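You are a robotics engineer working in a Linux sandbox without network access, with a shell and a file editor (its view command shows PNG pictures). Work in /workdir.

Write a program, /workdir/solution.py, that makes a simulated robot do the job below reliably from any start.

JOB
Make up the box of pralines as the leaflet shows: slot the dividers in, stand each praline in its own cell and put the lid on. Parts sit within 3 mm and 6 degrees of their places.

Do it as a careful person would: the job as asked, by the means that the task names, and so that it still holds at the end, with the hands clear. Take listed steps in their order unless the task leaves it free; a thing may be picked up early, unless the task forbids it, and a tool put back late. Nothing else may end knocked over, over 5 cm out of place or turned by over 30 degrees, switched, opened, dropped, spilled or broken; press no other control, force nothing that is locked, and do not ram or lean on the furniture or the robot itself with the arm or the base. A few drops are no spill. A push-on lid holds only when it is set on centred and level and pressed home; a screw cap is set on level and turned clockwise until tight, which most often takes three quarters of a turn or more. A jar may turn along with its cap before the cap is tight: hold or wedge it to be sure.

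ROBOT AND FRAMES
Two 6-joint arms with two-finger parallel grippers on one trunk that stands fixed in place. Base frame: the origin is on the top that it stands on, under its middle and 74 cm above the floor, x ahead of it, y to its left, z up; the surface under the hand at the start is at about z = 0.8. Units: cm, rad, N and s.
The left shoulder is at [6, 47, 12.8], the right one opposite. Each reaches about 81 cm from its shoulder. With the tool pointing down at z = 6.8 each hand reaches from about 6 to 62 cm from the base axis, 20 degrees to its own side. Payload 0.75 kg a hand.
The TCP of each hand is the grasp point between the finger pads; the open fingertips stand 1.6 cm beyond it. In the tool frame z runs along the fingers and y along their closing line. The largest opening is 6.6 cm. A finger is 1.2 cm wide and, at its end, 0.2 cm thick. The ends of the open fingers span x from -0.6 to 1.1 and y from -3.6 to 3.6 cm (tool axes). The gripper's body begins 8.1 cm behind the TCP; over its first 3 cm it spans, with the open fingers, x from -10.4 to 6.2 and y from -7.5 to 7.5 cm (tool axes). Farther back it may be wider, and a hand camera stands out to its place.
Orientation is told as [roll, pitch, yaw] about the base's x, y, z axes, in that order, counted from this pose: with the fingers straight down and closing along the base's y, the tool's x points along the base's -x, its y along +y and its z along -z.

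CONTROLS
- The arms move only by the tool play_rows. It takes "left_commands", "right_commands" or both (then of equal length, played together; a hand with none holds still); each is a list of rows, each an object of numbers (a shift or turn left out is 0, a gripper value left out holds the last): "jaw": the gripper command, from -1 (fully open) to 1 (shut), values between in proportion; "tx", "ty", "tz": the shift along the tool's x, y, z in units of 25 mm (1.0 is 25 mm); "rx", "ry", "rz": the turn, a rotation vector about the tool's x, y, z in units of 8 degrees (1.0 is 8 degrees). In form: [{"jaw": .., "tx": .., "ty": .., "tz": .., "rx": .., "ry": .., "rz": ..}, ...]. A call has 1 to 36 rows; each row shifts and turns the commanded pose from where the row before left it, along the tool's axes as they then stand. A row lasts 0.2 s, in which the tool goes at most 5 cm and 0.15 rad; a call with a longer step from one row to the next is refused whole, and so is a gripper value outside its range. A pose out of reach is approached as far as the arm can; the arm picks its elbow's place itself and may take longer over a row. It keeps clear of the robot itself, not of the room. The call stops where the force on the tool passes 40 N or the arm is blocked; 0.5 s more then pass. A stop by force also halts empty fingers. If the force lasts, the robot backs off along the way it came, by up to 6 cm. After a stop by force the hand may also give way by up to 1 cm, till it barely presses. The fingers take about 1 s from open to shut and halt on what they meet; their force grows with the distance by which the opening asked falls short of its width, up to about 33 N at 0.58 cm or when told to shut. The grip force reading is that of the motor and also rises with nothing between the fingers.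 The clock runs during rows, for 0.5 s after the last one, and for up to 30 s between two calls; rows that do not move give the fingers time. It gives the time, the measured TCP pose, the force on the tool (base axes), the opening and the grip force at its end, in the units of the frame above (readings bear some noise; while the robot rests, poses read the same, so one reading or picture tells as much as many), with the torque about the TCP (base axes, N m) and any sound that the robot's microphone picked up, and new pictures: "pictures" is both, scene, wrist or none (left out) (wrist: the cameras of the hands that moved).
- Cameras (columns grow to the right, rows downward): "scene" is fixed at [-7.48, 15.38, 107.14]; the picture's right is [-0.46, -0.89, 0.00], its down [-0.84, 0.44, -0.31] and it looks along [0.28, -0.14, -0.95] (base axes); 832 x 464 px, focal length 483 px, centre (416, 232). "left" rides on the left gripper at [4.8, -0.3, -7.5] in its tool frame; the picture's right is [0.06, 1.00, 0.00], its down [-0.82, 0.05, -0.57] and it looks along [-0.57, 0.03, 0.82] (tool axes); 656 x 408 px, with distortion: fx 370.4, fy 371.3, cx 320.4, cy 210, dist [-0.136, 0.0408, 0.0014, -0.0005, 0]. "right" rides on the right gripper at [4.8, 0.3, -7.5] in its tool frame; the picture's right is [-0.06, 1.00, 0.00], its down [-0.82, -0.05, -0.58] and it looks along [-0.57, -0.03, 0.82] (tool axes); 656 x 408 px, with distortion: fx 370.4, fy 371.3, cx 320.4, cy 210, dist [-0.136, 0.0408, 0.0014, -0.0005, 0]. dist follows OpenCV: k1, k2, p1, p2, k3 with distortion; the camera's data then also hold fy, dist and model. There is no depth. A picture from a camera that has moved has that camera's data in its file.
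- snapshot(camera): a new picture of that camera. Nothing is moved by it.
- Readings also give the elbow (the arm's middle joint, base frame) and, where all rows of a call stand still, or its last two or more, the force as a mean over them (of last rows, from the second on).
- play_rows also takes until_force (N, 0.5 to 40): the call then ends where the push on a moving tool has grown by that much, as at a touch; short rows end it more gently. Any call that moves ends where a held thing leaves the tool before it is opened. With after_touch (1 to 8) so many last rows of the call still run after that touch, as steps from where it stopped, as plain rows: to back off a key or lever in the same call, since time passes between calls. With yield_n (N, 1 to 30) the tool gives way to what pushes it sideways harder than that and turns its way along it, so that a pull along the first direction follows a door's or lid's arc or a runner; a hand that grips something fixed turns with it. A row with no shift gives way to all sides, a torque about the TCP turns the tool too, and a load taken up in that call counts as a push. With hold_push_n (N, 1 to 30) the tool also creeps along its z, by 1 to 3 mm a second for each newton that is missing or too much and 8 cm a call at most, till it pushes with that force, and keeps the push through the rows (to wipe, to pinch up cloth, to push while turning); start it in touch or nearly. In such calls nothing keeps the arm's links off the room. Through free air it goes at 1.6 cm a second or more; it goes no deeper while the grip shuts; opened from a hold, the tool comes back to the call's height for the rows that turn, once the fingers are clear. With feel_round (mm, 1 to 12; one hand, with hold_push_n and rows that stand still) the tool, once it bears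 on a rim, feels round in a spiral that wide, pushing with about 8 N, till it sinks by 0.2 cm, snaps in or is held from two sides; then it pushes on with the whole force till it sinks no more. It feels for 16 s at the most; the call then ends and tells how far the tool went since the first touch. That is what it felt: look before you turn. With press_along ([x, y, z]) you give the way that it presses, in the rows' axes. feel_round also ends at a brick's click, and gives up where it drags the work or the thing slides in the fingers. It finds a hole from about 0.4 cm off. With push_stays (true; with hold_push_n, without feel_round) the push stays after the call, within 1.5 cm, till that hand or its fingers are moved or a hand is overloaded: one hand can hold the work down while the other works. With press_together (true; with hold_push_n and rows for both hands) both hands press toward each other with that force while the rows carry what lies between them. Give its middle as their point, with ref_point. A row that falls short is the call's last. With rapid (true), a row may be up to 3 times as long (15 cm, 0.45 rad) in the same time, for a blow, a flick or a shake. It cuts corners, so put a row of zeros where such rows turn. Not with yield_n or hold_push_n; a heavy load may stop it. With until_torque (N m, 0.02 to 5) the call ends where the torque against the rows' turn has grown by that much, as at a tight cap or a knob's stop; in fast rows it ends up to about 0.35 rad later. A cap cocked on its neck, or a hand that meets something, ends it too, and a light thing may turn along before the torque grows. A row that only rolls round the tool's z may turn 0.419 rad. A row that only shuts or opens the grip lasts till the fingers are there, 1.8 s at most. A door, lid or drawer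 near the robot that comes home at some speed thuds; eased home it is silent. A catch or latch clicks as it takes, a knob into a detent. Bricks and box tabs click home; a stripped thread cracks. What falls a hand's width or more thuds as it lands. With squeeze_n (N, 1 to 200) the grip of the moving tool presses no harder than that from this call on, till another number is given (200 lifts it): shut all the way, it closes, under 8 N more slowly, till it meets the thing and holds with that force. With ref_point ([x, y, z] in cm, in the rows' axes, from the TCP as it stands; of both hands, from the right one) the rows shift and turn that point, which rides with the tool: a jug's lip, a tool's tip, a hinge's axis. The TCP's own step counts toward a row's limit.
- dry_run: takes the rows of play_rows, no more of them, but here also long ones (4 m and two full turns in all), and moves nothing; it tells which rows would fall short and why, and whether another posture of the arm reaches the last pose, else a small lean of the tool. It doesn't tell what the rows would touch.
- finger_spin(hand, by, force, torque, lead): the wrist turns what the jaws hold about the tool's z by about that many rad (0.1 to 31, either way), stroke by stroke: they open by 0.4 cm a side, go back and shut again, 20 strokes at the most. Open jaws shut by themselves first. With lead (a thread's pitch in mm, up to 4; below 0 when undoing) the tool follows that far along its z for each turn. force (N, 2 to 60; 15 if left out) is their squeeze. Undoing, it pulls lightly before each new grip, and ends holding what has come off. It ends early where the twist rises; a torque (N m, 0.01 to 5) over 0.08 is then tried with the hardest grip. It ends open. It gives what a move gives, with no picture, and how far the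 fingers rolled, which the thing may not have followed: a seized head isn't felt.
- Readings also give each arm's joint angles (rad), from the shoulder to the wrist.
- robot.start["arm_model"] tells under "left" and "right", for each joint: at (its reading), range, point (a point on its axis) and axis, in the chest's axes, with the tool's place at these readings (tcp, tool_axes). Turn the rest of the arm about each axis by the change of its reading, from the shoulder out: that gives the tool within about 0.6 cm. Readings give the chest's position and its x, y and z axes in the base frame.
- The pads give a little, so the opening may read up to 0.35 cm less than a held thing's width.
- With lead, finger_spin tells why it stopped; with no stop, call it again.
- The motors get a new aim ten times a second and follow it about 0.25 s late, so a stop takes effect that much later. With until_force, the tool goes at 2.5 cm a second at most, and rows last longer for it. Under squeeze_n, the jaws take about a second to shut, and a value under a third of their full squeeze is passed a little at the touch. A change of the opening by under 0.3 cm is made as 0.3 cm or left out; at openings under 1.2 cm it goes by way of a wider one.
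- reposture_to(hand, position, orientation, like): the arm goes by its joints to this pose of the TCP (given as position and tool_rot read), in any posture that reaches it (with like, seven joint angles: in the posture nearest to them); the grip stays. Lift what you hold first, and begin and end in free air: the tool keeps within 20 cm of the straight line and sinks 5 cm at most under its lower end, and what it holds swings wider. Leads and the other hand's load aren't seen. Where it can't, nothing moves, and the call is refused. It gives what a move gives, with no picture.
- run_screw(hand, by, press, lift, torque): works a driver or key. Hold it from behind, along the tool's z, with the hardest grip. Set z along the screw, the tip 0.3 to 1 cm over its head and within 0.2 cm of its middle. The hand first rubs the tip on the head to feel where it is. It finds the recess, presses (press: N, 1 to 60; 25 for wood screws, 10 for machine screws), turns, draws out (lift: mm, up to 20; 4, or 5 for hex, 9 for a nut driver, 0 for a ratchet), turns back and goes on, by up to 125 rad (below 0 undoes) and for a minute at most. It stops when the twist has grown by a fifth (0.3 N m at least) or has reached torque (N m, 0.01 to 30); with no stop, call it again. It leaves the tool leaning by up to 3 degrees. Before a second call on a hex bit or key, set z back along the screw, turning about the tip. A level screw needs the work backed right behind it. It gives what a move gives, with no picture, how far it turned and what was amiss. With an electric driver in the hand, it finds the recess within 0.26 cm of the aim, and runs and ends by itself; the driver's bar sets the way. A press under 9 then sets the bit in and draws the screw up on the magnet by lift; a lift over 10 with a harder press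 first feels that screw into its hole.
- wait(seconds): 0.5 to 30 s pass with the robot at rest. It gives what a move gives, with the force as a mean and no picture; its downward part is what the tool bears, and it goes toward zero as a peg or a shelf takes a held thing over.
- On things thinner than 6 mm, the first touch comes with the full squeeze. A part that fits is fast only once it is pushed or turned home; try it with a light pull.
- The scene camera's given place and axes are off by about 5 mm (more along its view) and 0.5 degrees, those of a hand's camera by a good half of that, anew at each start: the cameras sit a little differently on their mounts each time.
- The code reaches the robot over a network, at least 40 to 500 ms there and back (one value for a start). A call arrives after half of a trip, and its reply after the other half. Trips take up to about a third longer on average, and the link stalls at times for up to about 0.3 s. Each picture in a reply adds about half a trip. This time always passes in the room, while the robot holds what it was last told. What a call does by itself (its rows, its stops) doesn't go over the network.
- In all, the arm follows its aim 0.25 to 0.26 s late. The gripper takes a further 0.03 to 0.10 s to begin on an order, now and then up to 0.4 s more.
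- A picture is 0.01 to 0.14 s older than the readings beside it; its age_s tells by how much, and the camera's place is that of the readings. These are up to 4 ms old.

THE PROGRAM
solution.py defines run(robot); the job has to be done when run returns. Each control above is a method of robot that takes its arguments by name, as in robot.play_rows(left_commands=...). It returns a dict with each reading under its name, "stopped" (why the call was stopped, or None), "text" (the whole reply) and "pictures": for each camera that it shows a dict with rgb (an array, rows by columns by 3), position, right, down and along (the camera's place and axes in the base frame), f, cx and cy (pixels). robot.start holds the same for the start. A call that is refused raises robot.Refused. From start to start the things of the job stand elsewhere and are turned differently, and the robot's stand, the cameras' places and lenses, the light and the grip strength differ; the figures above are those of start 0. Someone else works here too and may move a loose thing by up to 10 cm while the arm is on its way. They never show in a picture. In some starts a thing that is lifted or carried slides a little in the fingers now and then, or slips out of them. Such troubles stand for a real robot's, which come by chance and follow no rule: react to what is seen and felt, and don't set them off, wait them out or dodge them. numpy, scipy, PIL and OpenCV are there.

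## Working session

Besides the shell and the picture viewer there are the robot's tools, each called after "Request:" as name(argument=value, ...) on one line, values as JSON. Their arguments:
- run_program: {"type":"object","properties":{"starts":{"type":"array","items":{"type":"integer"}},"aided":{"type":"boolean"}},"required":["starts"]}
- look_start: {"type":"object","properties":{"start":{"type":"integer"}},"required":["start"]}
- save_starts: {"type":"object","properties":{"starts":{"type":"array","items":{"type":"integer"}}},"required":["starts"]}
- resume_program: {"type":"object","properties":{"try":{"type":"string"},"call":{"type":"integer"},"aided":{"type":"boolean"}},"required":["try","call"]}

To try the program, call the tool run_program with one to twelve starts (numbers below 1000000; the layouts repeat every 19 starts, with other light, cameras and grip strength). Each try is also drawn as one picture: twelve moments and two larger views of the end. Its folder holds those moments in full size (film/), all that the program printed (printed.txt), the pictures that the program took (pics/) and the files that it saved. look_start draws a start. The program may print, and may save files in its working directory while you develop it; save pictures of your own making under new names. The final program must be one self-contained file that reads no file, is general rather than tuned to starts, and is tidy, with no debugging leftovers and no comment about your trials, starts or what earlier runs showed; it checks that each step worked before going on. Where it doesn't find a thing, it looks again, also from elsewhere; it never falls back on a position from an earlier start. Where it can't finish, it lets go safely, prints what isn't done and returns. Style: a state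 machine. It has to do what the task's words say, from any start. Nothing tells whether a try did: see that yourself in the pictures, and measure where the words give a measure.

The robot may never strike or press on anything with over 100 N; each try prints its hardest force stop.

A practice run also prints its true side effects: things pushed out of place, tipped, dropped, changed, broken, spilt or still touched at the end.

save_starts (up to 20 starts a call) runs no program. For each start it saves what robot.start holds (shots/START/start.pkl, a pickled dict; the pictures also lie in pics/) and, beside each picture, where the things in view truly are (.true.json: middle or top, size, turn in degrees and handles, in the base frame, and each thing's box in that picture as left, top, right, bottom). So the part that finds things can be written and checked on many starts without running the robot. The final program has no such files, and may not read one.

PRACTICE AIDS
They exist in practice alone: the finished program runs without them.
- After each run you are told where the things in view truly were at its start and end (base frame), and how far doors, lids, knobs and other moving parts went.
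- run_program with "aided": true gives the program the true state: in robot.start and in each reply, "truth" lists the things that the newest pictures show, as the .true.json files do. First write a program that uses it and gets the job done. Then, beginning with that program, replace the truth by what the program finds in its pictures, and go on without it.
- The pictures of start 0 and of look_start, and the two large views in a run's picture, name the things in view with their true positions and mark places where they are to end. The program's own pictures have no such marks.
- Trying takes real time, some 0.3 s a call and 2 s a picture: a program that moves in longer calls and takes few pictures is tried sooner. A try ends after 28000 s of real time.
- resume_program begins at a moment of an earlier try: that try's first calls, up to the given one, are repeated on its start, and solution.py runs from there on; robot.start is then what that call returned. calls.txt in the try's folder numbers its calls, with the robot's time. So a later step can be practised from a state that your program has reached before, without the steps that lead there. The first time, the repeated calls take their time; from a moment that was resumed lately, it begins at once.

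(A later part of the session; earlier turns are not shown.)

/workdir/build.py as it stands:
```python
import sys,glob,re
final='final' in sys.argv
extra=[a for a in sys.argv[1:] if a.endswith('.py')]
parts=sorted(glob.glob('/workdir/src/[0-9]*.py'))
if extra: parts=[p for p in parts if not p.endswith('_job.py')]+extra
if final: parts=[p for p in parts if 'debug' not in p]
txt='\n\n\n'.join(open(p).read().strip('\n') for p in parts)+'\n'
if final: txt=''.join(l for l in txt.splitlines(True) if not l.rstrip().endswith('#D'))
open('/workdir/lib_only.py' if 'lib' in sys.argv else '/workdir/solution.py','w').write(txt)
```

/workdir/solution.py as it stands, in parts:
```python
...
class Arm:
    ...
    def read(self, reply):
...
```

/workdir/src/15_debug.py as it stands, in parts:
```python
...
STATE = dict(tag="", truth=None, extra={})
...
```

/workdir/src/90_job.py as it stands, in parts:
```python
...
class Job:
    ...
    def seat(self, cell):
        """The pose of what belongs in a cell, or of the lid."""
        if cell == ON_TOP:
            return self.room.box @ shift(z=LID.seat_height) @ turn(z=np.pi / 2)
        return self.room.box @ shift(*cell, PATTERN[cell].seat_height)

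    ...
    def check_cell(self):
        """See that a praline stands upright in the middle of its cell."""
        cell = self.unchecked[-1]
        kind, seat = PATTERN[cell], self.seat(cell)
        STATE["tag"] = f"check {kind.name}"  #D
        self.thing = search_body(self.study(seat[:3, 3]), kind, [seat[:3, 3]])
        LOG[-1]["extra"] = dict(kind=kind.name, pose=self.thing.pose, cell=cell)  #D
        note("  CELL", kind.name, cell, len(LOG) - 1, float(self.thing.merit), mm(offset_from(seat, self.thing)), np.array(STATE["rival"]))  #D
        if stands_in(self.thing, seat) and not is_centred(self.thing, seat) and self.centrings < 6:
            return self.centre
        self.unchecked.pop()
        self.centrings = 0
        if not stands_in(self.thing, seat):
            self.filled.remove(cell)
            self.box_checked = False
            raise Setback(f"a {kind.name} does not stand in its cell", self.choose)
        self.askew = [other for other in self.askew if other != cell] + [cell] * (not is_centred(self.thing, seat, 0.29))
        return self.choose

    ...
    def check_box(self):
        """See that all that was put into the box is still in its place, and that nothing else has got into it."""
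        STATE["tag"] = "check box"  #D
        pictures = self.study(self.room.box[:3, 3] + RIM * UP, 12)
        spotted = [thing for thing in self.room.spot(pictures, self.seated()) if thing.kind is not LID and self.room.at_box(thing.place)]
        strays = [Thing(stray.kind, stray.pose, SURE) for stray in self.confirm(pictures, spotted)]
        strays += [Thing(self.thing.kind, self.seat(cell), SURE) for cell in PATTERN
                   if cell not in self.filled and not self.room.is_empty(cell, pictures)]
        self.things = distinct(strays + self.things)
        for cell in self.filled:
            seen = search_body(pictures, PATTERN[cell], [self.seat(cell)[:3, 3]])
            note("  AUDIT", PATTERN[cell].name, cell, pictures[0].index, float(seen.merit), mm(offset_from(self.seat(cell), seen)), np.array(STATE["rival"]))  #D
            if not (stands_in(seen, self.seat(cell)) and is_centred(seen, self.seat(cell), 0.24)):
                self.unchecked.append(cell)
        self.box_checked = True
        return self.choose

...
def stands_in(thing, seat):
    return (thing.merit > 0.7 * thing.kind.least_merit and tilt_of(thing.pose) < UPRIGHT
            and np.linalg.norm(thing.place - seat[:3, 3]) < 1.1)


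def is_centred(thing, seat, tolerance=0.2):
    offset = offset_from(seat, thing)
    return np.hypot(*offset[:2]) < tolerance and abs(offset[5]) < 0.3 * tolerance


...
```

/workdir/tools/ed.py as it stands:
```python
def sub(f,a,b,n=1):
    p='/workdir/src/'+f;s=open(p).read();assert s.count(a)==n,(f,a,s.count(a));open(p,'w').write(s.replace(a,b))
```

```bash
cd /workdir && cat src/35_pralines.py
```

```text
# ---------------------------------------------------------------- pralines

SLAB = 1.4  # the height of the marble slab
UPRIGHT = 0.12  # the largest tilt that counts as standing


class Body:
    """A convex body from a profile of (radius, height, whether that ring shows as a line), its origin half way up.

    lines are further edges that show from above. Steps in tone under faint count for little.
    Red foil mirrors its surroundings at its rim; there its true outline shows as a small step in red.
    """

    def __init__(self, sides, profile, faint, lines=(), foil=False):
        radii, heights, marked = np.array(profile, float).T
        self.radius, self.height, self.faint, self.foil = radii.max(), heights.max(), faint, foil
        angles = 2 * np.pi * (np.arange(sides) + 0.5) / sides
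        ring = np.c_[np.cos(angles), np.sin(angles), np.zeros(sides)] / np.cos(np.pi / sides)
        corners = radii[:, None, None] * ring + (heights - self.height / 2)[:, None, None] * UP
        around, upward = np.roll(corners, -1, 1) - corners, np.diff(corners, axis=0)
        walls = unit(np.cross(around[:-1], upward))
        faces = np.concatenate([np.tile(-UP, (1, sides, 1)), walls, np.tile(UP, (1, sides, 1))])
        edges = [(corners[i, j], around[i, j], faces[i, j], faces[i + 1, j], marked[i]) for i, j in np.ndindex(around.shape[:2])]
        edges += [(corners[i, j], upward[i, j], walls[i, j], walls[i, j - 1], 0) for i, j in np.ndindex(upward.shape[:2])]
        edges += [(start, end - start, UP, UP, 1) for start, end in np.array(lines)]
        pieces = []
        for start, along, *rest in edges:
            count = max(1, round(np.linalg.norm(along) / 0.25))
            pieces += [(start + along * (k + 0.5) / count, along / count, *rest) for k in range(count)]
        self.points, self.steps, self.one_face, self.other_face, self.marked = map(np.array, zip(*pieces))
        self.corners = corners.reshape(-1, 3)

    def rest_height(self, pose):
        """How high the middle is over the lowest point."""
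        return -(self.corners @ pose[2, :3]).min()

    def width(self, pose, direction):
        return np.ptp(self.corners @ (direction @ pose[:3, :3]))

    def visible(self, poses, eye):
        """For many poses: the indices of the pose and of each piece of edge that shows from a place."""
        eyes = np.einsum("nij,ni->nj", poses[:, :3, :3], eye - poses[:, :3, 3])
        one, other = (eyes @ face.T > (face * self.points).sum(1) for face in (self.one_face, self.other_face))
        return np.nonzero((one != other) | (one & (self.marked > 0)))


@dataclass(eq=False)
class Kind:
    """A kind of loose thing. It stands out by contrast or more in the blend mix of log red, green and blue,
    and colours bounds its log ratios of red to green and of green to blue."""
    name: str
    body: Body
    grip_height: float
    mix: tuple
    contrast: float
    colours: tuple
    least_merit: float = 3.0
    squeeze: float = 2.5

    @property
    def seat_height(self):
        """How high its middle is when it is in its place."""
        return FLOOR + self.body.height / 2 + LID_HEIGHT * (self is LID)

    def has_colour(self, logs):
        ratios, (low, high) = -np.diff(logs, axis=-1), np.transpose(self.colours)
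        return ((ratios > low) & (ratios < high)).all(-1)


DARK = Kind("dark praline", Body(32, [(1.39, 0, 1), (1.38, 1.25, 0), (1.18, 1.79, 0), (0.92, 2.09, 1), (0.73, 2.18, 1),
                                      (0.46, 2.27, 0)], 0.3), 1.05, (1, -1.7, 0), 0.3, ((0.08, 0.95), (-0.25, 0.7)))
CHERRY = Kind("cherry praline", Body(32, [(1.0, 0, 1), (1.4, 0.51, 0), (1.4, 1.58, 0), (0.99, 2.2, 0), (0.33, 2.49, 0)], 0.7, foil=True),
              1.1, (1, -1, 0), 0.6, ((1.1, 4), (-0.6, 0.4)), 1.8)
PISTACHIO = Kind("pistachio praline", Body(32, [(1.17, 0, 1), (1.38, 0.27, 0), (1.38, 1.96, 1), (1.09, 2.25, 1)], 0.2),
                 1.4, (-1, 2, -1), 0.2, ((-0.4, 0), (0.5, 1.6)))
LAYERED = Kind("layered praline", Body(4, [(1.17, 0, 1), (1.17, 0.85, 1), (1.17, 1.43, 1), (1.17, 2.28, 1)], 0.25),
               1.3, (0.3, 1, -1.02), 0.05, ((0, 0.3), (0.13, 0.52)))
PRALINES = [DARK, CHERRY, PISTACHIO, LAYERED]  # in the leaflet's order
ROUND = PRALINES[:3]
PATTERN = {(PITCH * (1 - row), PITCH * (1.5 - column)): kind
           for row, kinds in enumerate([(CHERRY, LAYERED, PISTACHIO, DARK),
                                        (CHERRY, DARK, DARK, CHERRY),
                                        (DARK, PISTACHIO, LAYERED, CHERRY)]) for column, kind in enumerate(kinds)}

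ON_TOP = (0, 0)  # the cell of the lid
LID_HEIGHT = 3.15
LID_OUTLINE = np.concatenate([lattice((9.3, 3.1), (7.3, 3.65), (0, 1)) - depth * UP for depth in (1.1, 1.1 + LID_HEIGHT)])
RIBBON = [[(2.2 * end, side, -1.135), (9 * end, side, -1.135)] for end in (1, -1) for side in (0.39, -0.39)]
RIBBON += [[(9 * end, -0.39, -1.135), (9 * end, 0.39, -1.135)] for end in (1, -1)]
LID = Kind("lid", Body(24, [(1.08, 0, 0), (1.52, 0.72, 0), (1.58, 1.3, 0), (1.43, 1.75, 0), (1.02, 2.27, 0)], 0.5, RIBBON),
           0.55, (0.5, 0.5, -1), 0.25, ((0.05, 0.7), (0.55, 2)), 4.0, 9.0)


@dataclass(eq=False)
class Thing:
    """A praline, or the lid by its bow, with the pose of its middle and how sure the sighting is."""
    kind: Kind
    pose: np.ndarray
    merit: float = 0.0
    ray: tuple = (0, 0, -1)

    @property
    def place(self):
        return self.pose[:3, 3]

    def on_ray(self, height):
        """The place at a height on the ray along which it was seen."""
        return self.place + np.array(self.ray) * (height - self.place[2]) / min(self.ray[2], -0.2)

    def colour_share(self, pictures):
        """How much of its middle has the colour of its kind."""
        middle = self.place + lattice((0.6, 0.3), (0.6, 0.3), (0, 1))[None]
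        colours = [cv2.remap(picture.rgb, picture.pixels(middle).astype(np.float32), None, cv2.INTER_LINEAR) for picture in pictures]
        return self.kind.has_colour(np.log(np.array(colours) + 4)).mean()


def spot_blobs(picture, kinds, height):
    """The things that show as blobs of about 3 cm in their kind's colour, as if they were at a height."""
    rgb, seen = picture.from_above(height)
    logs = np.log(rgb + 4)
    middles = cv2.GaussianBlur(logs, (0, 0), 0.45 / MAP_STEP)
    seen = cv2.erode(seen.astype(np.uint8), np.ones((3, 3), np.uint8)) > 0
    ring = [np.round(2.4 / MAP_STEP * np.array([np.cos(a), np.sin(a)])).astype(int) for a in np.arange(10) * np.pi / 5]
    blobs = []
    for kind in kinds:
        outer = np.where(seen, middles @ np.float32(kind.mix), 99)
        inner = np.where(seen, cv2.GaussianBlur(logs @ np.float32(kind.mix), (0, 0), 0.75 / MAP_STEP), np.float32(-99))
        for peak in np.argwhere((inner == cv2.dilate(inner, np.ones((9, 9), np.uint8))) & seen & kind.has_colour(middles)):
            around = np.sort(outer[tuple(np.clip(peak + ring, 0, np.array(seen.shape) - 1).T)])
            strength = (inner[tuple(peak)] - around[-4]) / kind.contrast
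            if strength > 1:
                place = MAP[tuple(peak)] + height * UP
                blobs.append(Thing(kind, shift(*place), strength, unit(place - picture.pose[:3, 3])))
    return blobs


def colour_steps(picture, pixels, normals, reach, body):
    """The offset of the nearest clear step in colour along each normal, and how clear it is (0 to 1)."""
    steps = np.arange(-reach - 2, reach + 2.1, dtype=np.float32)
    where = pixels.astype(np.float32)[:, None] + steps[:, None] * normals.astype(np.float32)[:, None]
    profile = np.concatenate([cv2.remap(picture.tones, part, None, cv2.INTER_LINEAR, borderMode=cv2.BORDER_REPLICATE)
                              for part in np.array_split(where, len(where) // 30000 + 1)])
    change = profile[:, 2:] - profile[:, :-2]
    if body.foil and reach < 6:
        change *= 0.07 * (profile[:, 2:] + profile[:, :-2])
        change[..., 0] *= np.interp(profile[:, 1:-1, 1] / profile[:, 1:-1, 0], (0.5, 0.65), (0.4, 4.5))
    rise = np.sqrt(np.einsum("nsc,nsc->ns", change, change))
    before, peak, after = rise[:, :-2], rise[:, 1:-1], rise[:, 2:]
    clarity = (peak >= after) * (peak > before) * np.maximum(peak - 0.35 * body.faint, 0) / (peak + 0.7 * body.faint)
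    best = np.arange(len(pixels)), (clarity * np.exp(-0.5 * (steps[2:-2] / reach) ** 2)).argmax(1)
    vertex = 0.5 * (before[best] - after[best]) / np.minimum(before[best] - 2 * peak[best] + after[best], -1e-6)
    return steps[2:-2][best[1]] + np.clip(vertex, -0.5, 0.5), clarity[best]


def shows_over_walls(picture, places):
    """Whether places are not hidden by the walls of the cells."""
    if picture.box is None:
        return True
    points, eye = (apply(invert(picture.box), part) for part in (places, picture.pose[:3, 3]))
    to_rim = (eye - points) * (RIM - points[:, 2:]) / (eye[2] - points[:, 2:])
    in_cell = wrap(points[:, :2] - [0, PITCH / 2], PITCH) + to_rim[:, :2]
    return (points[:, 2] > RIM) | (np.abs(points[:, :2]) > (6, 8)).any(1) | (np.abs(in_cell) < PITCH / 2 - 0.2).all(1)


def by_trial(trials, parts):
    """Rows of values sorted into one line for each trial, filled up with zeros."""
    tables = []
    for trial, part in zip(trials, parts):
        column = np.arange(len(trial)) - np.searchsorted(trial, trial)
        tables.append(np.zeros((trial[-1] + 1, column.max() + 1) + part.shape[1:]))
        tables[-1][trial, column] = part
    return np.concatenate(tables, 1)


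def fit_body(pictures, body, poses, leeway, reaches=(8, 8, 6, 4, 3, 2)):
    """Fit many trial poses at once, each within a leeway along and about the base's axes; give poses and scores."""
    poses, count = np.array(poses), len(pictures)
    prior = np.diag(np.r_[leeway, np.full(3 * count, 0.07)] ** -2)
    moved = np.zeros((len(poses), len(prior)))
    for reach in reaches:
        trials, views = [], []
        for k, picture in enumerate(pictures):
            camera, own = picture.pose, slice(6 + 3 * k, 9 + 3 * k)
            trial, piece = body.visible(poses, camera[:3, 3])
            arms, steps = (np.einsum("nij,nj->ni", poses[trial, :3, :3], part[piece]) for part in (body.points, body.steps))
            rays = arms + poses[trial, :3, 3] + moved[trial, own] - camera[:3, 3]
            seen = rays @ camera[:3, :3]
            pixels, normals = picture.edge_normals(seen, steps @ camera[:3, :3])
            across = np.cross(unit(rays), steps)
            jacobian = np.zeros((len(trial), len(prior)))
            jacobian[:, :3] = jacobian[:, own] = unit(across) * picture.focal[0] / seen[:, 2:]
            jacobian[:, 3:6] = np.cross(arms, jacobian[:, :3])
            length = np.linalg.norm(across, axis=1) * sample(picture.clear, pixels)
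            length *= shows_over_walls(picture, arms + poses[trial, :3, 3])
            trials.append(trial)
            views.append((jacobian, length, *colour_steps(picture, pixels, normals, reach, body)))
        jacobian, length, misses, clarity = (by_trial(trials, parts) for parts in zip(*views))
        left = misses
        for _ in range(2):
            weighted = (jacobian * (4 * length * clarity / (1 + (left / (0.35 * reach)) ** 2))[..., None]).swapaxes(1, 2)
            change = np.linalg.solve(weighted @ jacobian + prior, weighted @ misses[..., None] - (moved @ prior)[..., None])
            left = misses - (jacobian @ change)[..., 0]
        moved += change[..., 0]
        poses[:, :3, :3] = Rotation.from_rotvec(change[:, 3:6, 0]).as_matrix() @ poses[:, :3, :3]
        poses[:, :3, 3] += change[:, :3, 0]
    return poses, (length * (clarity * np.exp(-0.5 * (left / 0.9) ** 2) - 0.3)).sum(1) / count


def tilt_of(pose):
    return np.arccos(np.clip(pose[..., 2, 2], -1, 1))


def attitudes(kind, rough=False):
    """Turns that cover the ways in which a kind may lie."""
    if kind is LID:
        turns = [(yaw, tilt) for tilt in (0, 0.15, -0.15) for yaw in np.arange(36) * np.pi / 36][:36 if rough else None:1 + rough]
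    elif kind in ROUND:
        turns = [(2.4 * k, np.arccos(1 - k / 60)) for k in range(0, 121, 12 if rough else 1)]
    else:
        turns = [(yaw, tilt) for tilt in (0, np.pi / 2) for yaw in np.arange(0, np.pi / 2 + tilt, np.pi / 22)][::1 + rough]
    return np.array([turn(z=yaw) @ turn(y=tilt) for yaw, tilt in turns])


def stood_up(pose):
    return shift(*pose[:3, 3]) @ turn(z=bearing(pose[:3, 1]) - np.pi / 2)


def search_body(pictures, kind, places):
    """The thing of a kind that lies near one of some places; in doubt it stands upright."""
    body, turns, rough, leeway = kind.body, attitudes(kind), attitudes(kind, True), (1, 1, 0.25, 0.06, 0.06, 0.1)
    starts = []
    for place in places:
        trials = [shift(*(place + offset)) @ rough for offset in lattice((0.45, 0.45), (0.45, 0.45), (0, 1))]
        poses, scores = fit_body(pictures, body, np.concatenate(trials), leeway)
        starts += [poses[np.argsort(-scores)[:10]], shift(*poses[scores.argmax(), :3, 3]) @ turns]
    poses, scores = fit_body(pictures, body, np.concatenate(starts), leeway)
    best = poses[np.argsort(-scores)[:5]]
    upright, free = (refine_body(pictures, kind, group, (1, 1, 0.2, lean, lean, 0.1))
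                     for group, lean in (([stood_up(pose) for pose in best], 0.002), (best, 0.06)))
    STATE["rival"] = upright.merit, free.merit, np.degrees(tilt_of(free.pose))  #D
    tilted = tilt_of(free.pose) > (0.07 if kind is LID else UPRIGHT)
    return free if tilted and free.merit > 1.08 * upright.merit + 0.3 else upright


def refine_body(pictures, kind, poses, leeway, span=0.15):
    """The best fit from a few poses, each tried with shifts of up to span along the axes in which it is free."""
    shifts = [shift(*offset) for offset in lattice(*((span * (free > 0.2), 0.15) for free in leeway[:3]))]
    poses, scores = fit_body(pictures, kind.body, [step @ pose for pose in poses for step in shifts], leeway, (6, 5, 4, 3, 2))
    return Thing(kind, poses[scores.argmax()], scores.max())
```

```bash
cd /workdir && cat > /tmp/s.py <<'EOF'
import re,glob,numpy as np,collections,sys
for tag in ('CELL','AUDIT'):
    d=collections.defaultdict(list)
    for f in glob.glob('runs/%s*/printed.txt'%sys.argv[1]):
        for l in open(f):
            m=re.match(r'\s+%s (\w+) praline \(.*?\) \d+ [\d.-]+ \[(.*?)\]'%tag,l)
            if m: d[m[1]].append(np.array(m[2].split(),float))
    for k,v in d.items():
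        v=np.array(v); r=np.hypot(v[:,0],v[:,1])
        print(tag,k,len(v),'mean',v.mean(0).round(2)[[0,1,2,5]],'sd',v.std(0).round(2)[[0,1,2,5]],np.histogram(r,[0,1,1.5,1.7,2,2.4,3,30])[0])
EOF
python /tmp/s.py 026; grep -c "STATE centre" runs/026*/printed.txt
```

```text
CELL dark 42 mean [0.39 0.42 1.47 0.  ] sd [1.36 1.38 0.57 0.  ] [19 11  3  1  1  3  4]
CELL cherry 36 mean [-0.09 -0.19 -0.1   0.  ] sd [0.94 0.73 0.38 0.  ] [21  7  2  3  1  2  0]
CELL pistachio 19 mean [ 0.14 -0.28  2.27  0.  ] sd [0.9  0.85 0.28 0.  ] [8 4 3 3 1 0 0]
CELL layered 23 mean [-0.8  -0.34  2.22 -0.12] sd [0.63 1.01 0.37 0.33] [ 6 11  2  0  3  1  0]
AUDIT dark 43 mean [0.13 0.06 0.82 0.  ] sd [0.76 1.06 0.62 0.  ] [20  9  6  6  1  0  1]
AUDIT cherry 40 mean [ 0.02 -0.31  0.31  0.  ] sd [0.91 0.72 0.29 0.  ] [20  9  3  5  3  0  0]
AUDIT pistachio 16 mean [ 0.04 -0.11  2.52  0.  ] sd [0.81 1.43 0.43 0.  ] [6 4 1 2 1 0 2]
AUDIT layered 16 mean [-0.78  0.17  1.85  0.2 ] sd [0.57 1.31 0.59 0.63] [3 5 2 3 1 2 0]
runs/026_start190/printed.txt:4
runs/026_start191/printed.txt:3
runs/026_start192/printed.txt:1
runs/026_start193/printed.txt:3
runs/026_start194/printed.txt:2
runs/026_start195/printed.txt:0
runs/026_start198/printed.txt:1
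runs/026_start199/printed.txt:0
runs/026_start201/printed.txt:2
```

```bash
cd /workdir && for r in 190 191 193 194 201; do echo $r; grep -E "CELL|STATE centre|STATE check_box" runs/026_start$r/printed.txt | grep -B1 -A1 -E "centre|check_box" | sed -E 's/praline//; s/ +0\. +0\. / /; s/\] \[.*//' | cut -c1-90; done
```

```text
190
  CELL dark  (0.0, -2.0) 71 5.86 [4.34 4.28 1.29   0.  
STATE centre 233 482.4
  CELL dark  (0.0, -2.0) 75 6.88 [4.61 5.34 1.4   0.  
STATE centre 251 532.9
  CELL dark  (0.0, -2.0) 79 6.85 [-0.38  1.14  1.64    0.  
--
  CELL cherry  (0.0, 6.0) 131 3.63 [2.31 1.72 0.39   0.  
STATE centre 453 1041.4
  CELL cherry  (0.0, 6.0) 135 4.98 [ 0.76  0.29 -0.21    0.  
--
  CELL layered  (4.0, 2.0) 179 8.08 [-1.17  0.25  2.66   -0.43
STATE check_box 611 1434.0
  CELL pistachio  (-4.0, 2.0) 185 8.54 [-1.55 -1.48  2.6    0.  
STATE centre 625 1478.2
  CELL pistachio  (-4.0, 2.0) 189 8.95 [-0.53  1.42  2.42    0.  
191
  CELL dark  (0.0, -2.0) 71 7.34 [2.53 0.24 0.28   0.  
STATE centre 222 473.0
  CELL dark  (0.0, -2.0) 75 5.92 [2.13 1.47 1.45   0.  
STATE centre 239 516.8
  CELL dark  (0.0, -2.0) 79 6.23 [-0.57 -0.69  1.74 -0.   -0.    0.  
  CELL dark  (0.0, 2.0) 87 7.27 [2.17 1.29 0.87   0.  
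STATE centre 287 642.1
  CELL dark  (0.0, 2.0) 91 6.03 [0.12 1.68 0.84   0.  
--
  CELL layered  (4.0, 2.0) 185 9.95 [ 0.09 -0.56  2.31   -0.3 
STATE check_box 637 1537.9
193
  CELL dark  (0.0, -2.0) 71 5.93 [-2.33 -2.44  1.64    0.  
STATE centre 218 506.5
  CELL dark  (0.0, -2.0) 75 5.65 [-0.58  0.89  1.99    0.  
--
  CELL layered  (-4.0, -2.0) 165 8.55 [-1.33 -1.9   1.97   -0.41
STATE centre 569 1469.5
  CELL layered  (-4.0, -2.0) 169 8.33 [-1.36  0.5   2.39   -0.33
STATE check_box 586 1518.6
  CELL dark  (4.0, -6.0) 175 5.15 [1.84 2.42 1.98   0.  
STATE centre 600 1564.8
  CELL dark  (4.0, -6.0) 179 5.39 [0.66 1.3  1.7   0.  
194
  CELL dark  (-4.0, 6.0) 79 6.01 [1.14 1.3  0.93   0.  
STATE check_box 271 564.4
  CELL dark  (0.0, 2.0) 101 5.99 [-0.47 -0.5   1.7    0.  
  CELL cherry  (0.0, -6.0) 109 4.31 [-2.35  0.71 -0.36    0.  
STATE centre 333 750.6
  CELL cherry  (0.0, -6.0) 113 4.38 [-0.41  0.11 -0.39    0.  
--
  CELL cherry  (0.0, 6.0) 137 4.75 [ 1.58 -0.71  0.15    0.  
STATE check_box 473 1101.7
STATE check_box 502 1203.2
  CELL pistachio  (4.0, -2.0) 176 8.7 [0.95 0.76 2.57   0.  
--
  CELL layered  (-4.0, -2.0) 192 8.44 [-1.75 -1.33  2.41    0.55
STATE centre 617 1504.9
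  CELL layered  (-4.0, -2.0) 196 9.11 [-0.3  -1.39  2.44    0.23
  CELL layered  (4.0, 2.0) 204 7.47 [ 0.49  0.48  2.49   -0.15
STATE check_box 660 1604.9
  CELL pistachio  (-4.0, 2.0) 210 9.22 [-0.27 -1.73  2.28    0.  
201
  CELL cherry  (-4.0, -6.0) 103 4.75 [-1.53 -1.73  0.05    0.  
STATE centre 337 720.3
  CELL cherry  (-4.0, -6.0) 107 5.13 [ 0.26  0.2  -0.36    0.  
--
  CELL layered  (-4.0, -2.0) 165 9.38 [-1.1  -2.57  2.   -0.87
STATE centre 563 1269.0
  CELL layered  (-4.0, -2.0) 169 11.98 [-1.07  0.6   2.24    0.2 
  CELL layered  (4.0, 2.0) 182 11.22 [ 0.39 -1.39  1.59   -0.26
STATE check_box 629 1434.2
```

```bash
cd /workdir && for r in 190 191 193; do echo $r; grep -B14 -A34 -m1 -E "CELL dark" runs/026_start$r/printed.txt | cut -c1-130; done | head -130
```

```text
190
  approach 1 [-0.23 -0.12 -0.34 -0.04  0.1  -0.1 ]
  grip 2.76 1.5 tips 0.95
STATE lift 188 371.7
STATE put 189 373.6
  held 60 5.19 2.76 [-0.   -0.06  0.   -0.03  0.03  0.  ]
  locate box 60 0.88 143 [-1.77  1.48  1.08]
  approach 4 [ 0.53  0.62 -0.17  0.06  0.02 -0.21]
  down 0.15 [ 0.63 -1.52  0.11] [-0.6, 1.7, 3.0]
STATE release 196 393.2
STATE choose 198 396.8
STATE check_cell 198 396.8
  locate box 61 0.86 267 [-0.93  1.12  0.78]
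  locate box 62 0.92 178 [-1.21  2.12  0.94]
  locate box 63 0.87 243 [0.88 1.07 0.85]
  CELL dark praline (4.0, -6.0) 63 5.11 [ 1.01 -1.15  1.43  0.    0.    0.  ] [5.11 6.44 2.96]
STATE choose 205 411.2
STATE inspect 205 411.2
  confirm 64 [('da', 9.2, array([ 37.24, -27.35,   2.63]), 0)]
  expected [ 37.6  -27.53   1.14]
  plan right 0.84 (0.0, -2.0) [31.74  2.79  2.33] open 4.79 [0.03] [array([-0.  , -0.  , 46.31]), array([ -0.  ,   0.  , -17.69])]
STATE take 212 432.8
  before 67 9.4 [-0.42  0.76 -0.06 -0.02  0.01  0.  ]
  approach 1 [-0.86 -0.6  -1.85 -0.13  0.28 -0.28]
  grip 2.81 1.0 tips 2.52
STATE lift 217 446.2
STATE put 218 448.1
  held 68 4.95 2.76 [-0.15 -0.16  0.   -0.03  0.04 -0.  ]
  locate box 68 0.84 197 [-0.93  1.24  0.89]
  approach 3 [ 0.41  0.41  0.03  0.1   0.07 -0.49]
  down 0.1 [0.63 0.9  3.69] [4.2, 6.5, 6.0]
STATE release 224 463.9
STATE choose 226 467.9
STATE check_cell 226 467.9
  locate box 69 0.67 244 [-1.65 -0.22  0.84]
  locate box 70 0.88 236 [-1.52  1.16  0.89]
  locate box 71 0.81 247 [-0.41  0.05  0.68]
  CELL dark praline (0.0, -2.0) 71 5.86 [4.34 4.28 1.29 0.   0.   0.  ] [5.86 6.26 1.43]
STATE centre 233 482.4
  locate box 72 0.75 226 [-1.23 -0.81  0.93]
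  approach 3 [-0.7   0.32  0.12  0.01  0.18 -0.08]
  centre left 0.75 2.63 1.6
STATE check_cell 244 518.1
  locate box 73 0.8 265 [-1.77  0.91  1.55]
  locate box 74 0.94 351 [-0.37  1.33  1.14]
  locate box 75 0.93 348 [-1.45  0.18  0.87]
  CELL dark praline (0.0, -2.0) 75 6.88 [4.61 5.34 1.4  0.   0.   0.  ] [6.88 7.63 3.09]
STATE centre 251 532.9
  locate box 76 0.78 248 [-1.53  0.19  1.05]
  approach 2 [ 0.21  0.38  0.15  0.08  0.08 -0.09]
191
  approach 1 [-0.39 -0.75 -0.77 -0.05  0.08 -0.17]
  grip 2.67 2.5 tips 2.34
STATE lift 178 367.1
STATE put 179 369.0
  held 60 3.96 2.67 [ 0.03 -0.03 -0.51 -0.04  0.04 -0.  ]
  locate box 60 0.85 168 [-1.1   0.09 -1.23]
  approach 2 [ 0.02 -0.59  1.04  0.26  0.13 -0.08]
  down 0.1 [ 0.08  0.43 -0.01] [-0.1, -2.7, 2.4]
STATE release 184 379.9
STATE choose 186 383.9
STATE check_cell 186 383.9
  locate box 61 0.92 276 [-0.53  0.   -1.27]
  locate box 62 0.84 205 [-1.4   1.43 -1.03]
  locate box 63 0.88 283 [ 0.74  0.12 -1.24]
  CELL dark praline (4.0, -6.0) 63 7.29 [0.47 0.53 0.49 0.   0.   0.  ] [7.29 8.28 2.42]
STATE choose 193 398.4
STATE inspect 193 398.4
  confirm 64 [('da', 10.5, array([35.81, -2.15,  1.45]), 0)]
  expected [35.82 -1.75  1.13]
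  plan right 0.42 (0.0, -2.0) [20.49 -2.32  2.33] open 4.79 [0.06] [array([-0. ,  0. ,  9.3]), array([  0.  ,   0.  , -27.72])]
STATE take 200 420.0
  before 67 9.89 [-0.03  0.22 -0.02 -0.02  0.02 -0.  ]
  approach 2 [-0.36 -0.05 -0.66  0.05  0.02  0.13]
  grip 2.62 4.5 tips 1.05
STATE lift 206 437.7
STATE put 207 439.6
  held 68 4.12 2.62 [ 0.39  0.26 -0.38 -0.02  0.03 -0.  ]
  locate box 68 0.83 211 [-1.85  0.35 -1.51]
  approach 3 [ 0.27 -0.05 -0.59  0.13 -0.03 -0.07]
  down 0.3 [ 0.79 -0.05  1.4 ] [0.1, 2.1, 4.5]
STATE release 213 454.3
STATE choose 215 458.4
STATE check_cell 215 458.4
  locate box 69 0.72 241 [-1.21 -0.15 -1.12]
  locate box 70 0.83 290 [-2.04  0.89 -1.04]
  locate box 71 0.78 324 [-0.05  0.32 -1.35]
  CELL dark praline (0.0, -2.0) 71 7.34 [2.53 0.24 0.28 0.   0.   0.  ] [7.34 7.97 1.65]
STATE centre 222 473.0
  locate box 72 0.84 181 [-1.18  2.22  0.22]
  approach 2 [ 0.04 -0.14  0.16  0.2  -0.1  -0.31]
  centre left 0.75 2.1 3.3
STATE check_cell 232 502.4
  locate box 73 0.78 223 [0.07 1.93 0.27]
  locate box 74 0.77 274 [-1.48  0.79  0.61]
  locate box 75 0.72 289 [0.18 1.91 0.14]
  CELL dark praline (0.0, -2.0) 75 5.92 [2.13 1.47 1.45 0.   0.   0.  ] [5.92 6.76 2.85]
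STATE centre 239 516.8
  locate box 76 0.75 197 [-0.22  1.71  0.08]
  approach 2 [-0.18  0.28  0.39 -0.   -0.16  0.06]
193
  approach 2 [-0.8   0.11 -0.05  0.29  0.1   0.01]
  grip 2.68 2.6 tips 1.18
STATE lift 173 390.8
STATE put 174 392.9
  held 60 4.88 2.69 [ 0.16  0.14 -0.95 -0.03  0.02 -0.  ]
  locate box 60 0.88 155 [-1.79  1.4   1.09]
  approach 2 [-0.11 -0.61 -0.95 -0.26 -0.08 -0.1 ]
  down 0.1 [0.71 0.59 0.45] [4.0, 6.3, 5.2]
STATE release 179 408.0
STATE choose 181 412.6
STATE check_cell 181 412.6
  locate box 61 0.88 248 [-1.47  1.47  0.86]
  locate box 62 0.95 226 [-2.31  1.79  0.77]
  locate box 63 0.91 290 [-0.45  1.25  0.51]
  CELL dark praline (4.0, -6.0) 63 5.91 [1.04 0.85 2.55 0.   0.   0.  ] [5.91 6.77 2.14]
STATE choose 188 426.2
STATE inspect 188 426.2
  confirm 64 [('da', 10.5, array([ 26.51, -16.12,   2.63]), 0)]
  expected [ 26.81 -16.25   1.16]
  plan right 2.34 (0.0, -2.0) [31.44  8.43  2.33] open 4.79 [0.03] [array([ 0.64, -8.98,  4.05]), array([ -3.02,  -8.48, -19.58])]
STATE take 195 446.4
  before 67 9.6 [-0.1   0.34 -0.04 -0.02  0.03 -0.  ]
  approach 1 [ 0.39  0.55  0.55  0.13 -0.12  0.13]
  grip 2.73 2.5 tips 2.41
STATE lift 200 462.2
STATE put 201 464.3
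  held 68 4.65 2.73 [ 0.14  0.11 -1.14 -0.01  0.02  0.  ]
  locate box 68 0.86 233 [-1.89  1.33  0.35]
  approach 5 [ 0.51 -0.16 -0.38  0.02  0.13 -0.02]
```

```bash
cd /workdir && cat > /tmp/e.py <<'EOF'
exec(open('tools/ed.py').read())
sub('90_job.py','''        if stands_in(self.thing, seat) and not is_centred(self.thing, seat) and self.centrings < 6:''',
'''        if stands_in(self.thing, seat) and self.centrings < 6 and not is_centred(self.thing, seat, 0.18 + 0.01 * self.centrings):''')
sub('90_job.py','''is_centred(seen, self.seat(cell), 0.24)''','''is_centred(seen, self.seat(cell), 0.2)''')
sub('90_job.py','''def is_centred(thing, seat, tolerance=0.2):''','''def is_centred(thing, seat, tolerance):''')
EOF
python /tmp/e.py; cp solution.py /tmp/keep.py; python build.py final; awk 'length>125 {print FILENAME":"FNR": "length": "$0}' solution.py | cut -c1-220; wc -l solution.py; awk 'length>120' solution.py | wc -l; python build.py
```

```text
solution.py:178: 127:         return cv2.remap(self.rgb, pixels, None, cv2.INTER_LINEAR), cv2.remap(self.clear, pixels, None, cv2.INTER_LINEAR) > 0.5
solution.py:233: 127:         pixels = np.clip(picture.project((seen + slides[:, None]).astype(np.float32)).round().astype(int), 0, picture.size - 1)
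solution.py:450: 126:             self.block(pose, (inner + 0.32, inner + 0.55), (-half - 0.55, half + 0.55), (0, height - 0.1), 0.0, tracked=False)
solution.py:543: 129:         edges = [(corners[i, j], around[i, j], faces[i, j], faces[i + 1, j], marked[i]) for i, j in np.ndindex(around.shape[:2])]
solution.py:592: 137: CHERRY = Kind("cherry praline", Body(32, [(1.0, 0, 1), (1.4, 0.51, 0), (1.4, 1.58, 0), (0.99, 2.2, 0), (0.33, 2.49, 0)], 0.7, foil=True),
solution.py:633: 133:         colours = [cv2.remap(picture.rgb, picture.pixels(middle).astype(np.float32), None, cv2.INTER_LINEAR) for picture in pictures]
solution.py:736: 130:         turns = [(yaw, tilt) for tilt in (0, 0.15, -0.15) for yaw in np.arange(36) * np.pi / 36][:36 if rough else None:1 + rough]
solution.py:767: 126:     poses, scores = fit_body(pictures, kind.body, [step @ pose for pose in poses for step in shifts], leeway, (6, 5, 4, 3, 2))
solution.py:977: 126:                 self.play(self.rows_to(self.chain.solve(shift(z=-0.25) @ self.chain.pose(self.command), self.command)) + [{}])
solution.py:1079: 138:     return np.concatenate([(FINGER_END + [0, half, 0]) * [1, side, 1] for half in np.arange(opening / 2, 0.7, -0.17) for side in (1, -1)])
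solution.py:1115: 129:             usual = np.median(np.concatenate([np.log(own[mask] + 4) for owner, own, mask in views if owner is arm]) @ [1, -1, 0])
solution.py:1117: 127:             bare |= seen & (logs @ [1, -1, 0] < min(usual, -0.06) + 0.05) & (logs @ [0, 1, -1] < 0.5) & (logs @ [0, 1, -1] > 0)
solution.py:1126: 129:         """The pose of the middle of the leaflet's foot: a strip of its width behind the box is covered, the rim of it is not."""
solution.py:1145: 137:         by_leaflet = (z * np.sin(LEAFLET_LEAN) - x * np.cos(LEAFLET_LEAN) < margin) & (np.abs(y) < LEAFLET_WIDTH / 2 + margin) & (z < 26)
solution.py:1156: 128:         """A pose on a hand's way, raised over the lid and drawn to the table's middle until the hand and its load are clear."""
solution.py:1185: 129:             room = np.minimum(room, np.linalg.norm((places - thing.place)[:, :2], axis=1) - (11.5 if thing.kind is LID else 1.5))
solution.py:1272: 126:         """How the fingers best fit round the thing, as cost, tool pose and opening; in the box they may have to stay high."""
solution.py:1277: 129:             options.append((self.crowding(raised, width + play) + 1.2 * (2 - play) ** 2 + 150 * rise ** 2, raised, width + play))
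solution.py:1303: 130:             options.append((self.strain(arm, shift(z=0.5) @ goal @ grip) + 0.3 * (eighth % 2 == 0) + 0.08 * far_side, goal, cell))
solution.py:1318: 131:             costs += 0.7 * np.maximum(11 - room, 0) + (np.linalg.norm((places - arm.chain.shoulder)[:, :2], axis=1) - 37) ** 2 / 30
solution.py:1333: 128:                     again = self.tool_on(place + 1.3 * UP + roll * turn(z=yaw)[:3, 0], yaw, lean - np.copysign(GOOD_TURN, lean))
solution.py:1479: 126:             if self.sight(self.left, "rack", shape, (28, 0, -0.1), 3) and self.sight(self.left, "rack", shape, (22, -0.9, 0)):
solution.py:1487: 130:         grips = [pinch @ tool_at((0, 0, 0), -np.pi / 2, lean) @ shift(-0.22, 0, -1.55) for lean in np.radians([0, 8, 16, 24, 30])]
solution.py:1493: 141:         work = [shift(z=rise) @ box @ d.in_box @ self.divider_grip(d) for d in DIVIDERS if d.long == long for rise in (0, d.show_height + 1)]
solution.py:1531: 139:         arm.travel(tool_for(0.3, divider.show_height, tilt, (divider if divider.long else DIVIDERS[2]).in_box), min(9, arm.pose[2, 3] + 1))
solution.py:1614: 133:         rays, costs = unit(np.array([place - (pose @ arm.mount)[:3, 3] for pose, _ in views])), np.array([cost for _, cost in views])
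solution.py:1635: 133:                        and thing.place[2] > 0.6 and all(np.linalg.norm(thing.place - other.place) > 1.5 for other in self.seated())])
solution.py:1662: 137:         spotted = [thing for thing in self.room.spot(pictures, self.seated()) if thing.kind is kind or not self.room.at_box(thing.place)]
solution.py:1667: 135:         self.thing = min((thing for thing in near if thing.kind is kind), key=lambda thing: distance(thing.place, place), default=None)
solution.py:1671: 135:             self.things = distinct([thing for thing in self.room.spot([arm.look()]) if distance(thing.place, place) > 2] + self.things)
solution.py:1677: 133:         self.things = distinct([self.thing] + near + self.things + [thing for thing in spotted if not self.room.at_box(thing.place)])
solution.py:1695: 128:         seen = refine_body([picture], kind, [self.thing.pose], (0.3, 0.3, 0.05, 0.002, 0.002, 0.002 if kind in ROUND else 0.05))
solution.py:1756: 142:         held = refine_body([picture], LID, [expected @ turn(z=yaw) for yaw, in lattice((0.3, 0.05))], (0.15, 0.15, 0.15, 0.03, 0.03, 0.06), 0)
solution.py:1787: 129:         if stands_in(self.thing, seat) and self.centrings < 6 and not is_centred(self.thing, seat, 0.18 + 0.01 * self.centrings):
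solution.py:1823: 137:         spotted = [thing for thing in self.room.spot(pictures, self.seated()) if thing.kind is not LID and self.room.at_box(thing.place)]
solution.py:1858: 144:         missing = {"dividers not slotted in": len(DIVIDERS) - len(self.slotted), "pralines not in their cells": len(PATTERN) - len(self.filled),
solution.py:1859: 149:                    "pralines not seen to be in the middle of their cells": len(set(self.unchecked + self.askew)), "lid not on": int(not self.lid_on)}
solution.py:1860: 155:         print("Not done: " + "; ".join(f"{what}: {count}" for what, count in missing.items() if count) if any(missing.values()) else "The box is made up.")
1892 solution.py
61
```

```bash
cd /workdir && sed -n 1,190p src/30_shapes.py
```

```text
# ---------------------------------------------------------------- box, rack and dividers

PITCH = 4.0
FLOOR, RIM = 1.2, 2.98
DIVIDER_HEIGHT = 1.8
RACK_FLOOR = 0.8


@dataclass(eq=False)
class Divider:
    """A divider: the pose of the middle of its lower edge in the rack and in the box, y along it."""
    long: bool
    in_rack: np.ndarray
    in_box: np.ndarray

    @property
    def half_length(self):
        return 8.2 if self.long else 6.2

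    @property
    def show_height(self):
        """How high over the floor of the box its ends show best to the watching hand."""
        return 3.3 if self.long else 9.0


DIVIDERS = [Divider(True, shift(-5.6, 0, RACK_FLOOR), shift(2, 0, FLOOR)),
            Divider(True, shift(-2.8, 0, RACK_FLOOR), shift(-2, 0, FLOOR))]
DIVIDERS += [Divider(False, shift(2.8 * k, 0, RACK_FLOOR), shift(0, PITCH * (k - 1), FLOOR) @ turn(z=np.pi / 2))
             for k in range(3)]


class Shape:
    """A thing built of convex prisms, each with a tone from 0 (dark) to 1 (bright); nan is unknown."""
    backdrop = np.nan
    mix = (1.0, 0.0, -0.9)  # the blend of red, green and blue in which the tones show

    def __init__(self):
        self.planes, self.tones, self.edges = [], [], []

    def plate(self, pose, outline, thickness, tone, top=None, tracked=True):
        """Add a plate with an outline in the y and z of a pose, between two values of its x."""
        near, far = (apply(pose, [(x, y, z) for y, z in outline]) for x in thickness)
        following = np.roll(near, -1, 0)
        faces = np.array([near[:3], far[:3], *zip(near, following, far)])
        normals = unit(np.cross(faces[:, 1] - faces[:, 0], faces[:, 2] - faces[:, 0]))
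        normals *= np.sign((normals * (faces[:, 0] - (near + far).mean(0) / 2)).sum(1))[:, None]
        planes, tones = np.tile([0, 0, 1, 1e6], (8, 1)), np.full(8, float(tone))
        planes[:len(faces)] = np.c_[normals, (normals * faces[:, 0]).sum(1)]
        if top is not None:
            tones[planes[:, 2] > 0.9] = top
        self.planes.append(planes)
        self.tones.append(tones)
        if tracked:
            self.edges += [*zip(near, following), *zip(far, np.roll(far, -1, 0)), *zip(near, far)]

    def block(self, pose, xs, ys, zs, tone, **options):
        self.plate(pose, [(ys[0], zs[0]), (ys[1], zs[0]), (ys[1], zs[1]), (ys[0], zs[1])], xs, tone, **options)

    def comb(self, pose, teeth, half_length, height, thickness, tone, **options):
        """Add a row of plates parted by slots with flared mouths."""
        slot = np.array([(0.157, 0), (0.157, height - 0.41), (0.27, height)])
        end = np.array([(half_length, 0), (half_length, height)])
        for k in range(teeth):
            left = slot + [(k - teeth / 2) * PITCH, 0] if k else end * [-1, 1]
            right = slot * [-1, 1] + [(k + 1 - teeth / 2) * PITCH, 0] if k < teeth - 1 else end
            self.plate(pose, np.r_[left[::-1], right], thickness, tone, **options)

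    def divider(self, divider, pose, tone):
        faces, length = (-0.105, 0.105), divider.half_length
        if divider.long:
            self.comb(pose, 4, length, DIVIDER_HEIGHT, faces, tone, top=1.0)
            self.block(pose, faces, (-5, 5), (0, DIVIDER_HEIGHT / 2), tone, tracked=False)
        else:
            self.comb(pose @ shift(z=DIVIDER_HEIGHT) @ turn(y=np.pi), 3, length, DIVIDER_HEIGHT, faces, tone, top=1.0)
            self.block(pose, faces, (-3, 3), (DIVIDER_HEIGHT / 2, DIVIDER_HEIGHT), tone, top=1.0, tracked=False)

    def hand(self, tool):
        """Add a shut hand, which only hides things."""
        self.plate(tool, [(-3.4, -5), (3.4, -5), (0.4, 1.7), (-0.4, 1.7)], (-0.9, 1.2), np.nan, tracked=False)

    def trace(self, origin, rays):
        """The depth and the tone of what each ray meets first."""
        planes = np.array(self.planes, np.float32)
        rates = (rays.astype(np.float32) @ planes[..., :3].reshape(-1, 3).T).reshape(len(rays), len(planes), 8)
        rates[np.abs(rates) < 1e-9] = 1e-9
        depths = (planes[..., 3] - planes[..., :3] @ origin.astype(np.float32)) / rates
        entries = np.where(rates < 0, depths, -1e9)
        entry = entries.max(2)
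        entry[(entry > np.where(rates > 0, depths, 1e9).min(2)) | (entry < 0)] = np.inf
        rows, first = np.arange(len(rays)), entry.argmin(1)
        tones = np.array(self.tones)[first, entries[rows, first].argmax(1)]
        return entry[rows, first], np.where(np.isfinite(entry[rows, first]), tones, self.backdrop)

    def visible_edges(self, picture, pose, spacing=0.35):
        """Points on the edges that show with a clear step in tone, the brighter side on their right."""
        points, directions = [], []
        for a, b in self.edges:
            count = max(1, int(np.linalg.norm(b - a) / spacing))
            points.append(a + (b - a) * (np.arange(count)[:, None] + 0.5) / count)
            directions.append(np.tile(b - a, (count, 1)))
        points, directions = np.concatenate(points), unit(np.concatenate(directions))
        seen, camera = apply(pose, points), invert(pose)
        pixels, normals = picture.edge_normals(seen, directions @ pose[:3, :3].T)
        keep = np.flatnonzero((seen[:, 2] > 1) & (sample(picture.clear, pixels) > 0.5))

        def beside(offset):
            return self.trace(camera[:3, 3], picture.rays(pixels[keep] + offset * normals[keep]) @ camera[:3, :3].T)

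        (left_depth, left), (right_depth, right) = beside(-0.15), beside(0.15)
        shows = (np.abs(np.minimum(left_depth, right_depth) - seen[keep, 2]) < 0.12) & (np.abs(right - left) > 0.27)
        keep, left, right = keep[shows], left[shows], right[shows]
        wide = (np.abs(beside(-1.8)[1] - left) < 0.27) & (np.abs(beside(1.8)[1] - right) < 0.27)
        return points[keep[wide]], directions[keep[wide]] * np.sign(right - left)[wide, None]

    def channel(self, picture):
        return picture.rgb @ np.float32(self.mix)

    def fit(self, picture, pose, leeway=(3.0, 0.15), reaches=(8, 6, 4, 3, 2, 2)):
        return fit_edges(picture, self.channel(picture), lambda at: self.visible_edges(picture, at),
                         pose, np.repeat(leeway, 3), reaches)

    def search(self, picture, pose, span):
        """The best fit within span of a pose; on a poor one, the search goes on at other heights."""
        step, fits = 2.5 * pose[2, 3] / picture.focal[0], []
        turns = [turn(z=yaw) for yaw, in lattice((0.016 * span, 0.016 * span))]
        for rise in np.array([0, 0.3, -0.3, 0.6, -0.6, 0.9, -0.9]) * span:
            start = shift(*(rise * unit(-pose[:3, 3]))) @ pose
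            start = match_edges(picture, self.channel(picture), self.visible_edges(picture, start, 0.6), start,
                                lattice((span, step), (span, step), (0, 1)), turns)
            fits.append(self.fit(picture, start))
            if fits[-1].share > 0.87:
                break
        return max(fits, key=lambda fit: fit.share * (fit.agreeing > 40))


class BoxShape(Shape):
    """The blue box with its slotted gold lining, its long side along y."""
    backdrop = 0.4

    def __init__(self, dividers=(), pralines=()):
        super().__init__()
        height = RIM - FLOOR
        for quarter in range(4):
            pose = turn(z=quarter * np.pi / 2) @ shift(z=FLOOR)
            inner, half, teeth = (7.96, 5.96, 3) if quarter % 2 else (5.96, 7.96, 4)
            self.comb(pose, teeth, half, height, (inner, inner + 0.32), 1.0)
            self.block(pose, (inner + 0.32, inner + 0.55), (-half - 0.55, half + 0.55), (0, height - 0.1), 0.0, tracked=False)
            self.block(pose, (inner + 1.14, inner + 2.3), (-0.7 * half, 0.7 * half), (-0.4, -0.05), np.nan, tracked=False)
        self.block(np.eye(4), (-7.05, 7.05), (-9.04, 9.04), (0.8, FLOOR), 0.0)
        self.block(np.eye(4), (-8.6, 8.6), (-10.6, 10.6), (0, 0.8), 0.7, tracked=False)
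        for divider in dividers:
            self.divider(divider, divider.in_box, 0.8)
        for middle in pralines:
            self.block(shift(*middle), (-1.4, 1.4), (-1.4, 1.4), (-1.15, 1.15), np.nan, tracked=False)


class RackShape(Shape):
    """The wooden rack with the dividers that stand in it."""
    backdrop = 0.0
    mix = (0.3, 1.0, -0.8)

    def __init__(self, dividers):
        super().__init__()
        for divider in dividers:
            self.divider(divider, divider.in_rack, 0.55)
        self.block(np.eye(4), (-6.9, 6.9), (-4.5, 4.5), (0, RACK_FLOOR), 0.3, tracked=False)
        for side in (-1, 1):
            self.block(shift(y=4 * side), (-6.9, 6.9), (-0.5, 0.5), (RACK_FLOOR, 1.5), 0.4, tracked=False)


def fit_divider(picture, box, placed, divider, pose, tool, spans):
    """Fit a held divider in its own plane; the box is given in the camera's frame and all else in the box's."""
    def edges_at(seen):
        there, scene = invert(box) @ seen, BoxShape(placed)
        scene.edges = []
        scene.divider(divider, there, 0.8)
        scene.hand(tool)
        points, directions = scene.visible_edges(picture, box, 0.12)
        return apply(invert(there), points), directions @ there[:3, :3]

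    gold, seen = BoxShape().channel(picture), box @ pose
    leeway, reaches = (0.02, 0.3, 1, 0.2, 0.005, 0.002), (4, 3, 2, 2)
    fit = fit_edges(picture, gold, edges_at, seen, leeway, reaches)
    for span in spans:
        if fit.share < 0.88:
            start = match_edges(picture, gold, edges_at(seen), seen, lattice((0, 1), (span, 0.1), (span, 0.1)),
                                [turn(x=pitch) for pitch, in lattice((0.2 * span, 0.02))])
            fit = max(fit, fit_edges(picture, gold, edges_at, start, leeway, reaches), key=lambda fit: fit.share)
    fit.pose = invert(box) @ fit.pose
    return fit
```

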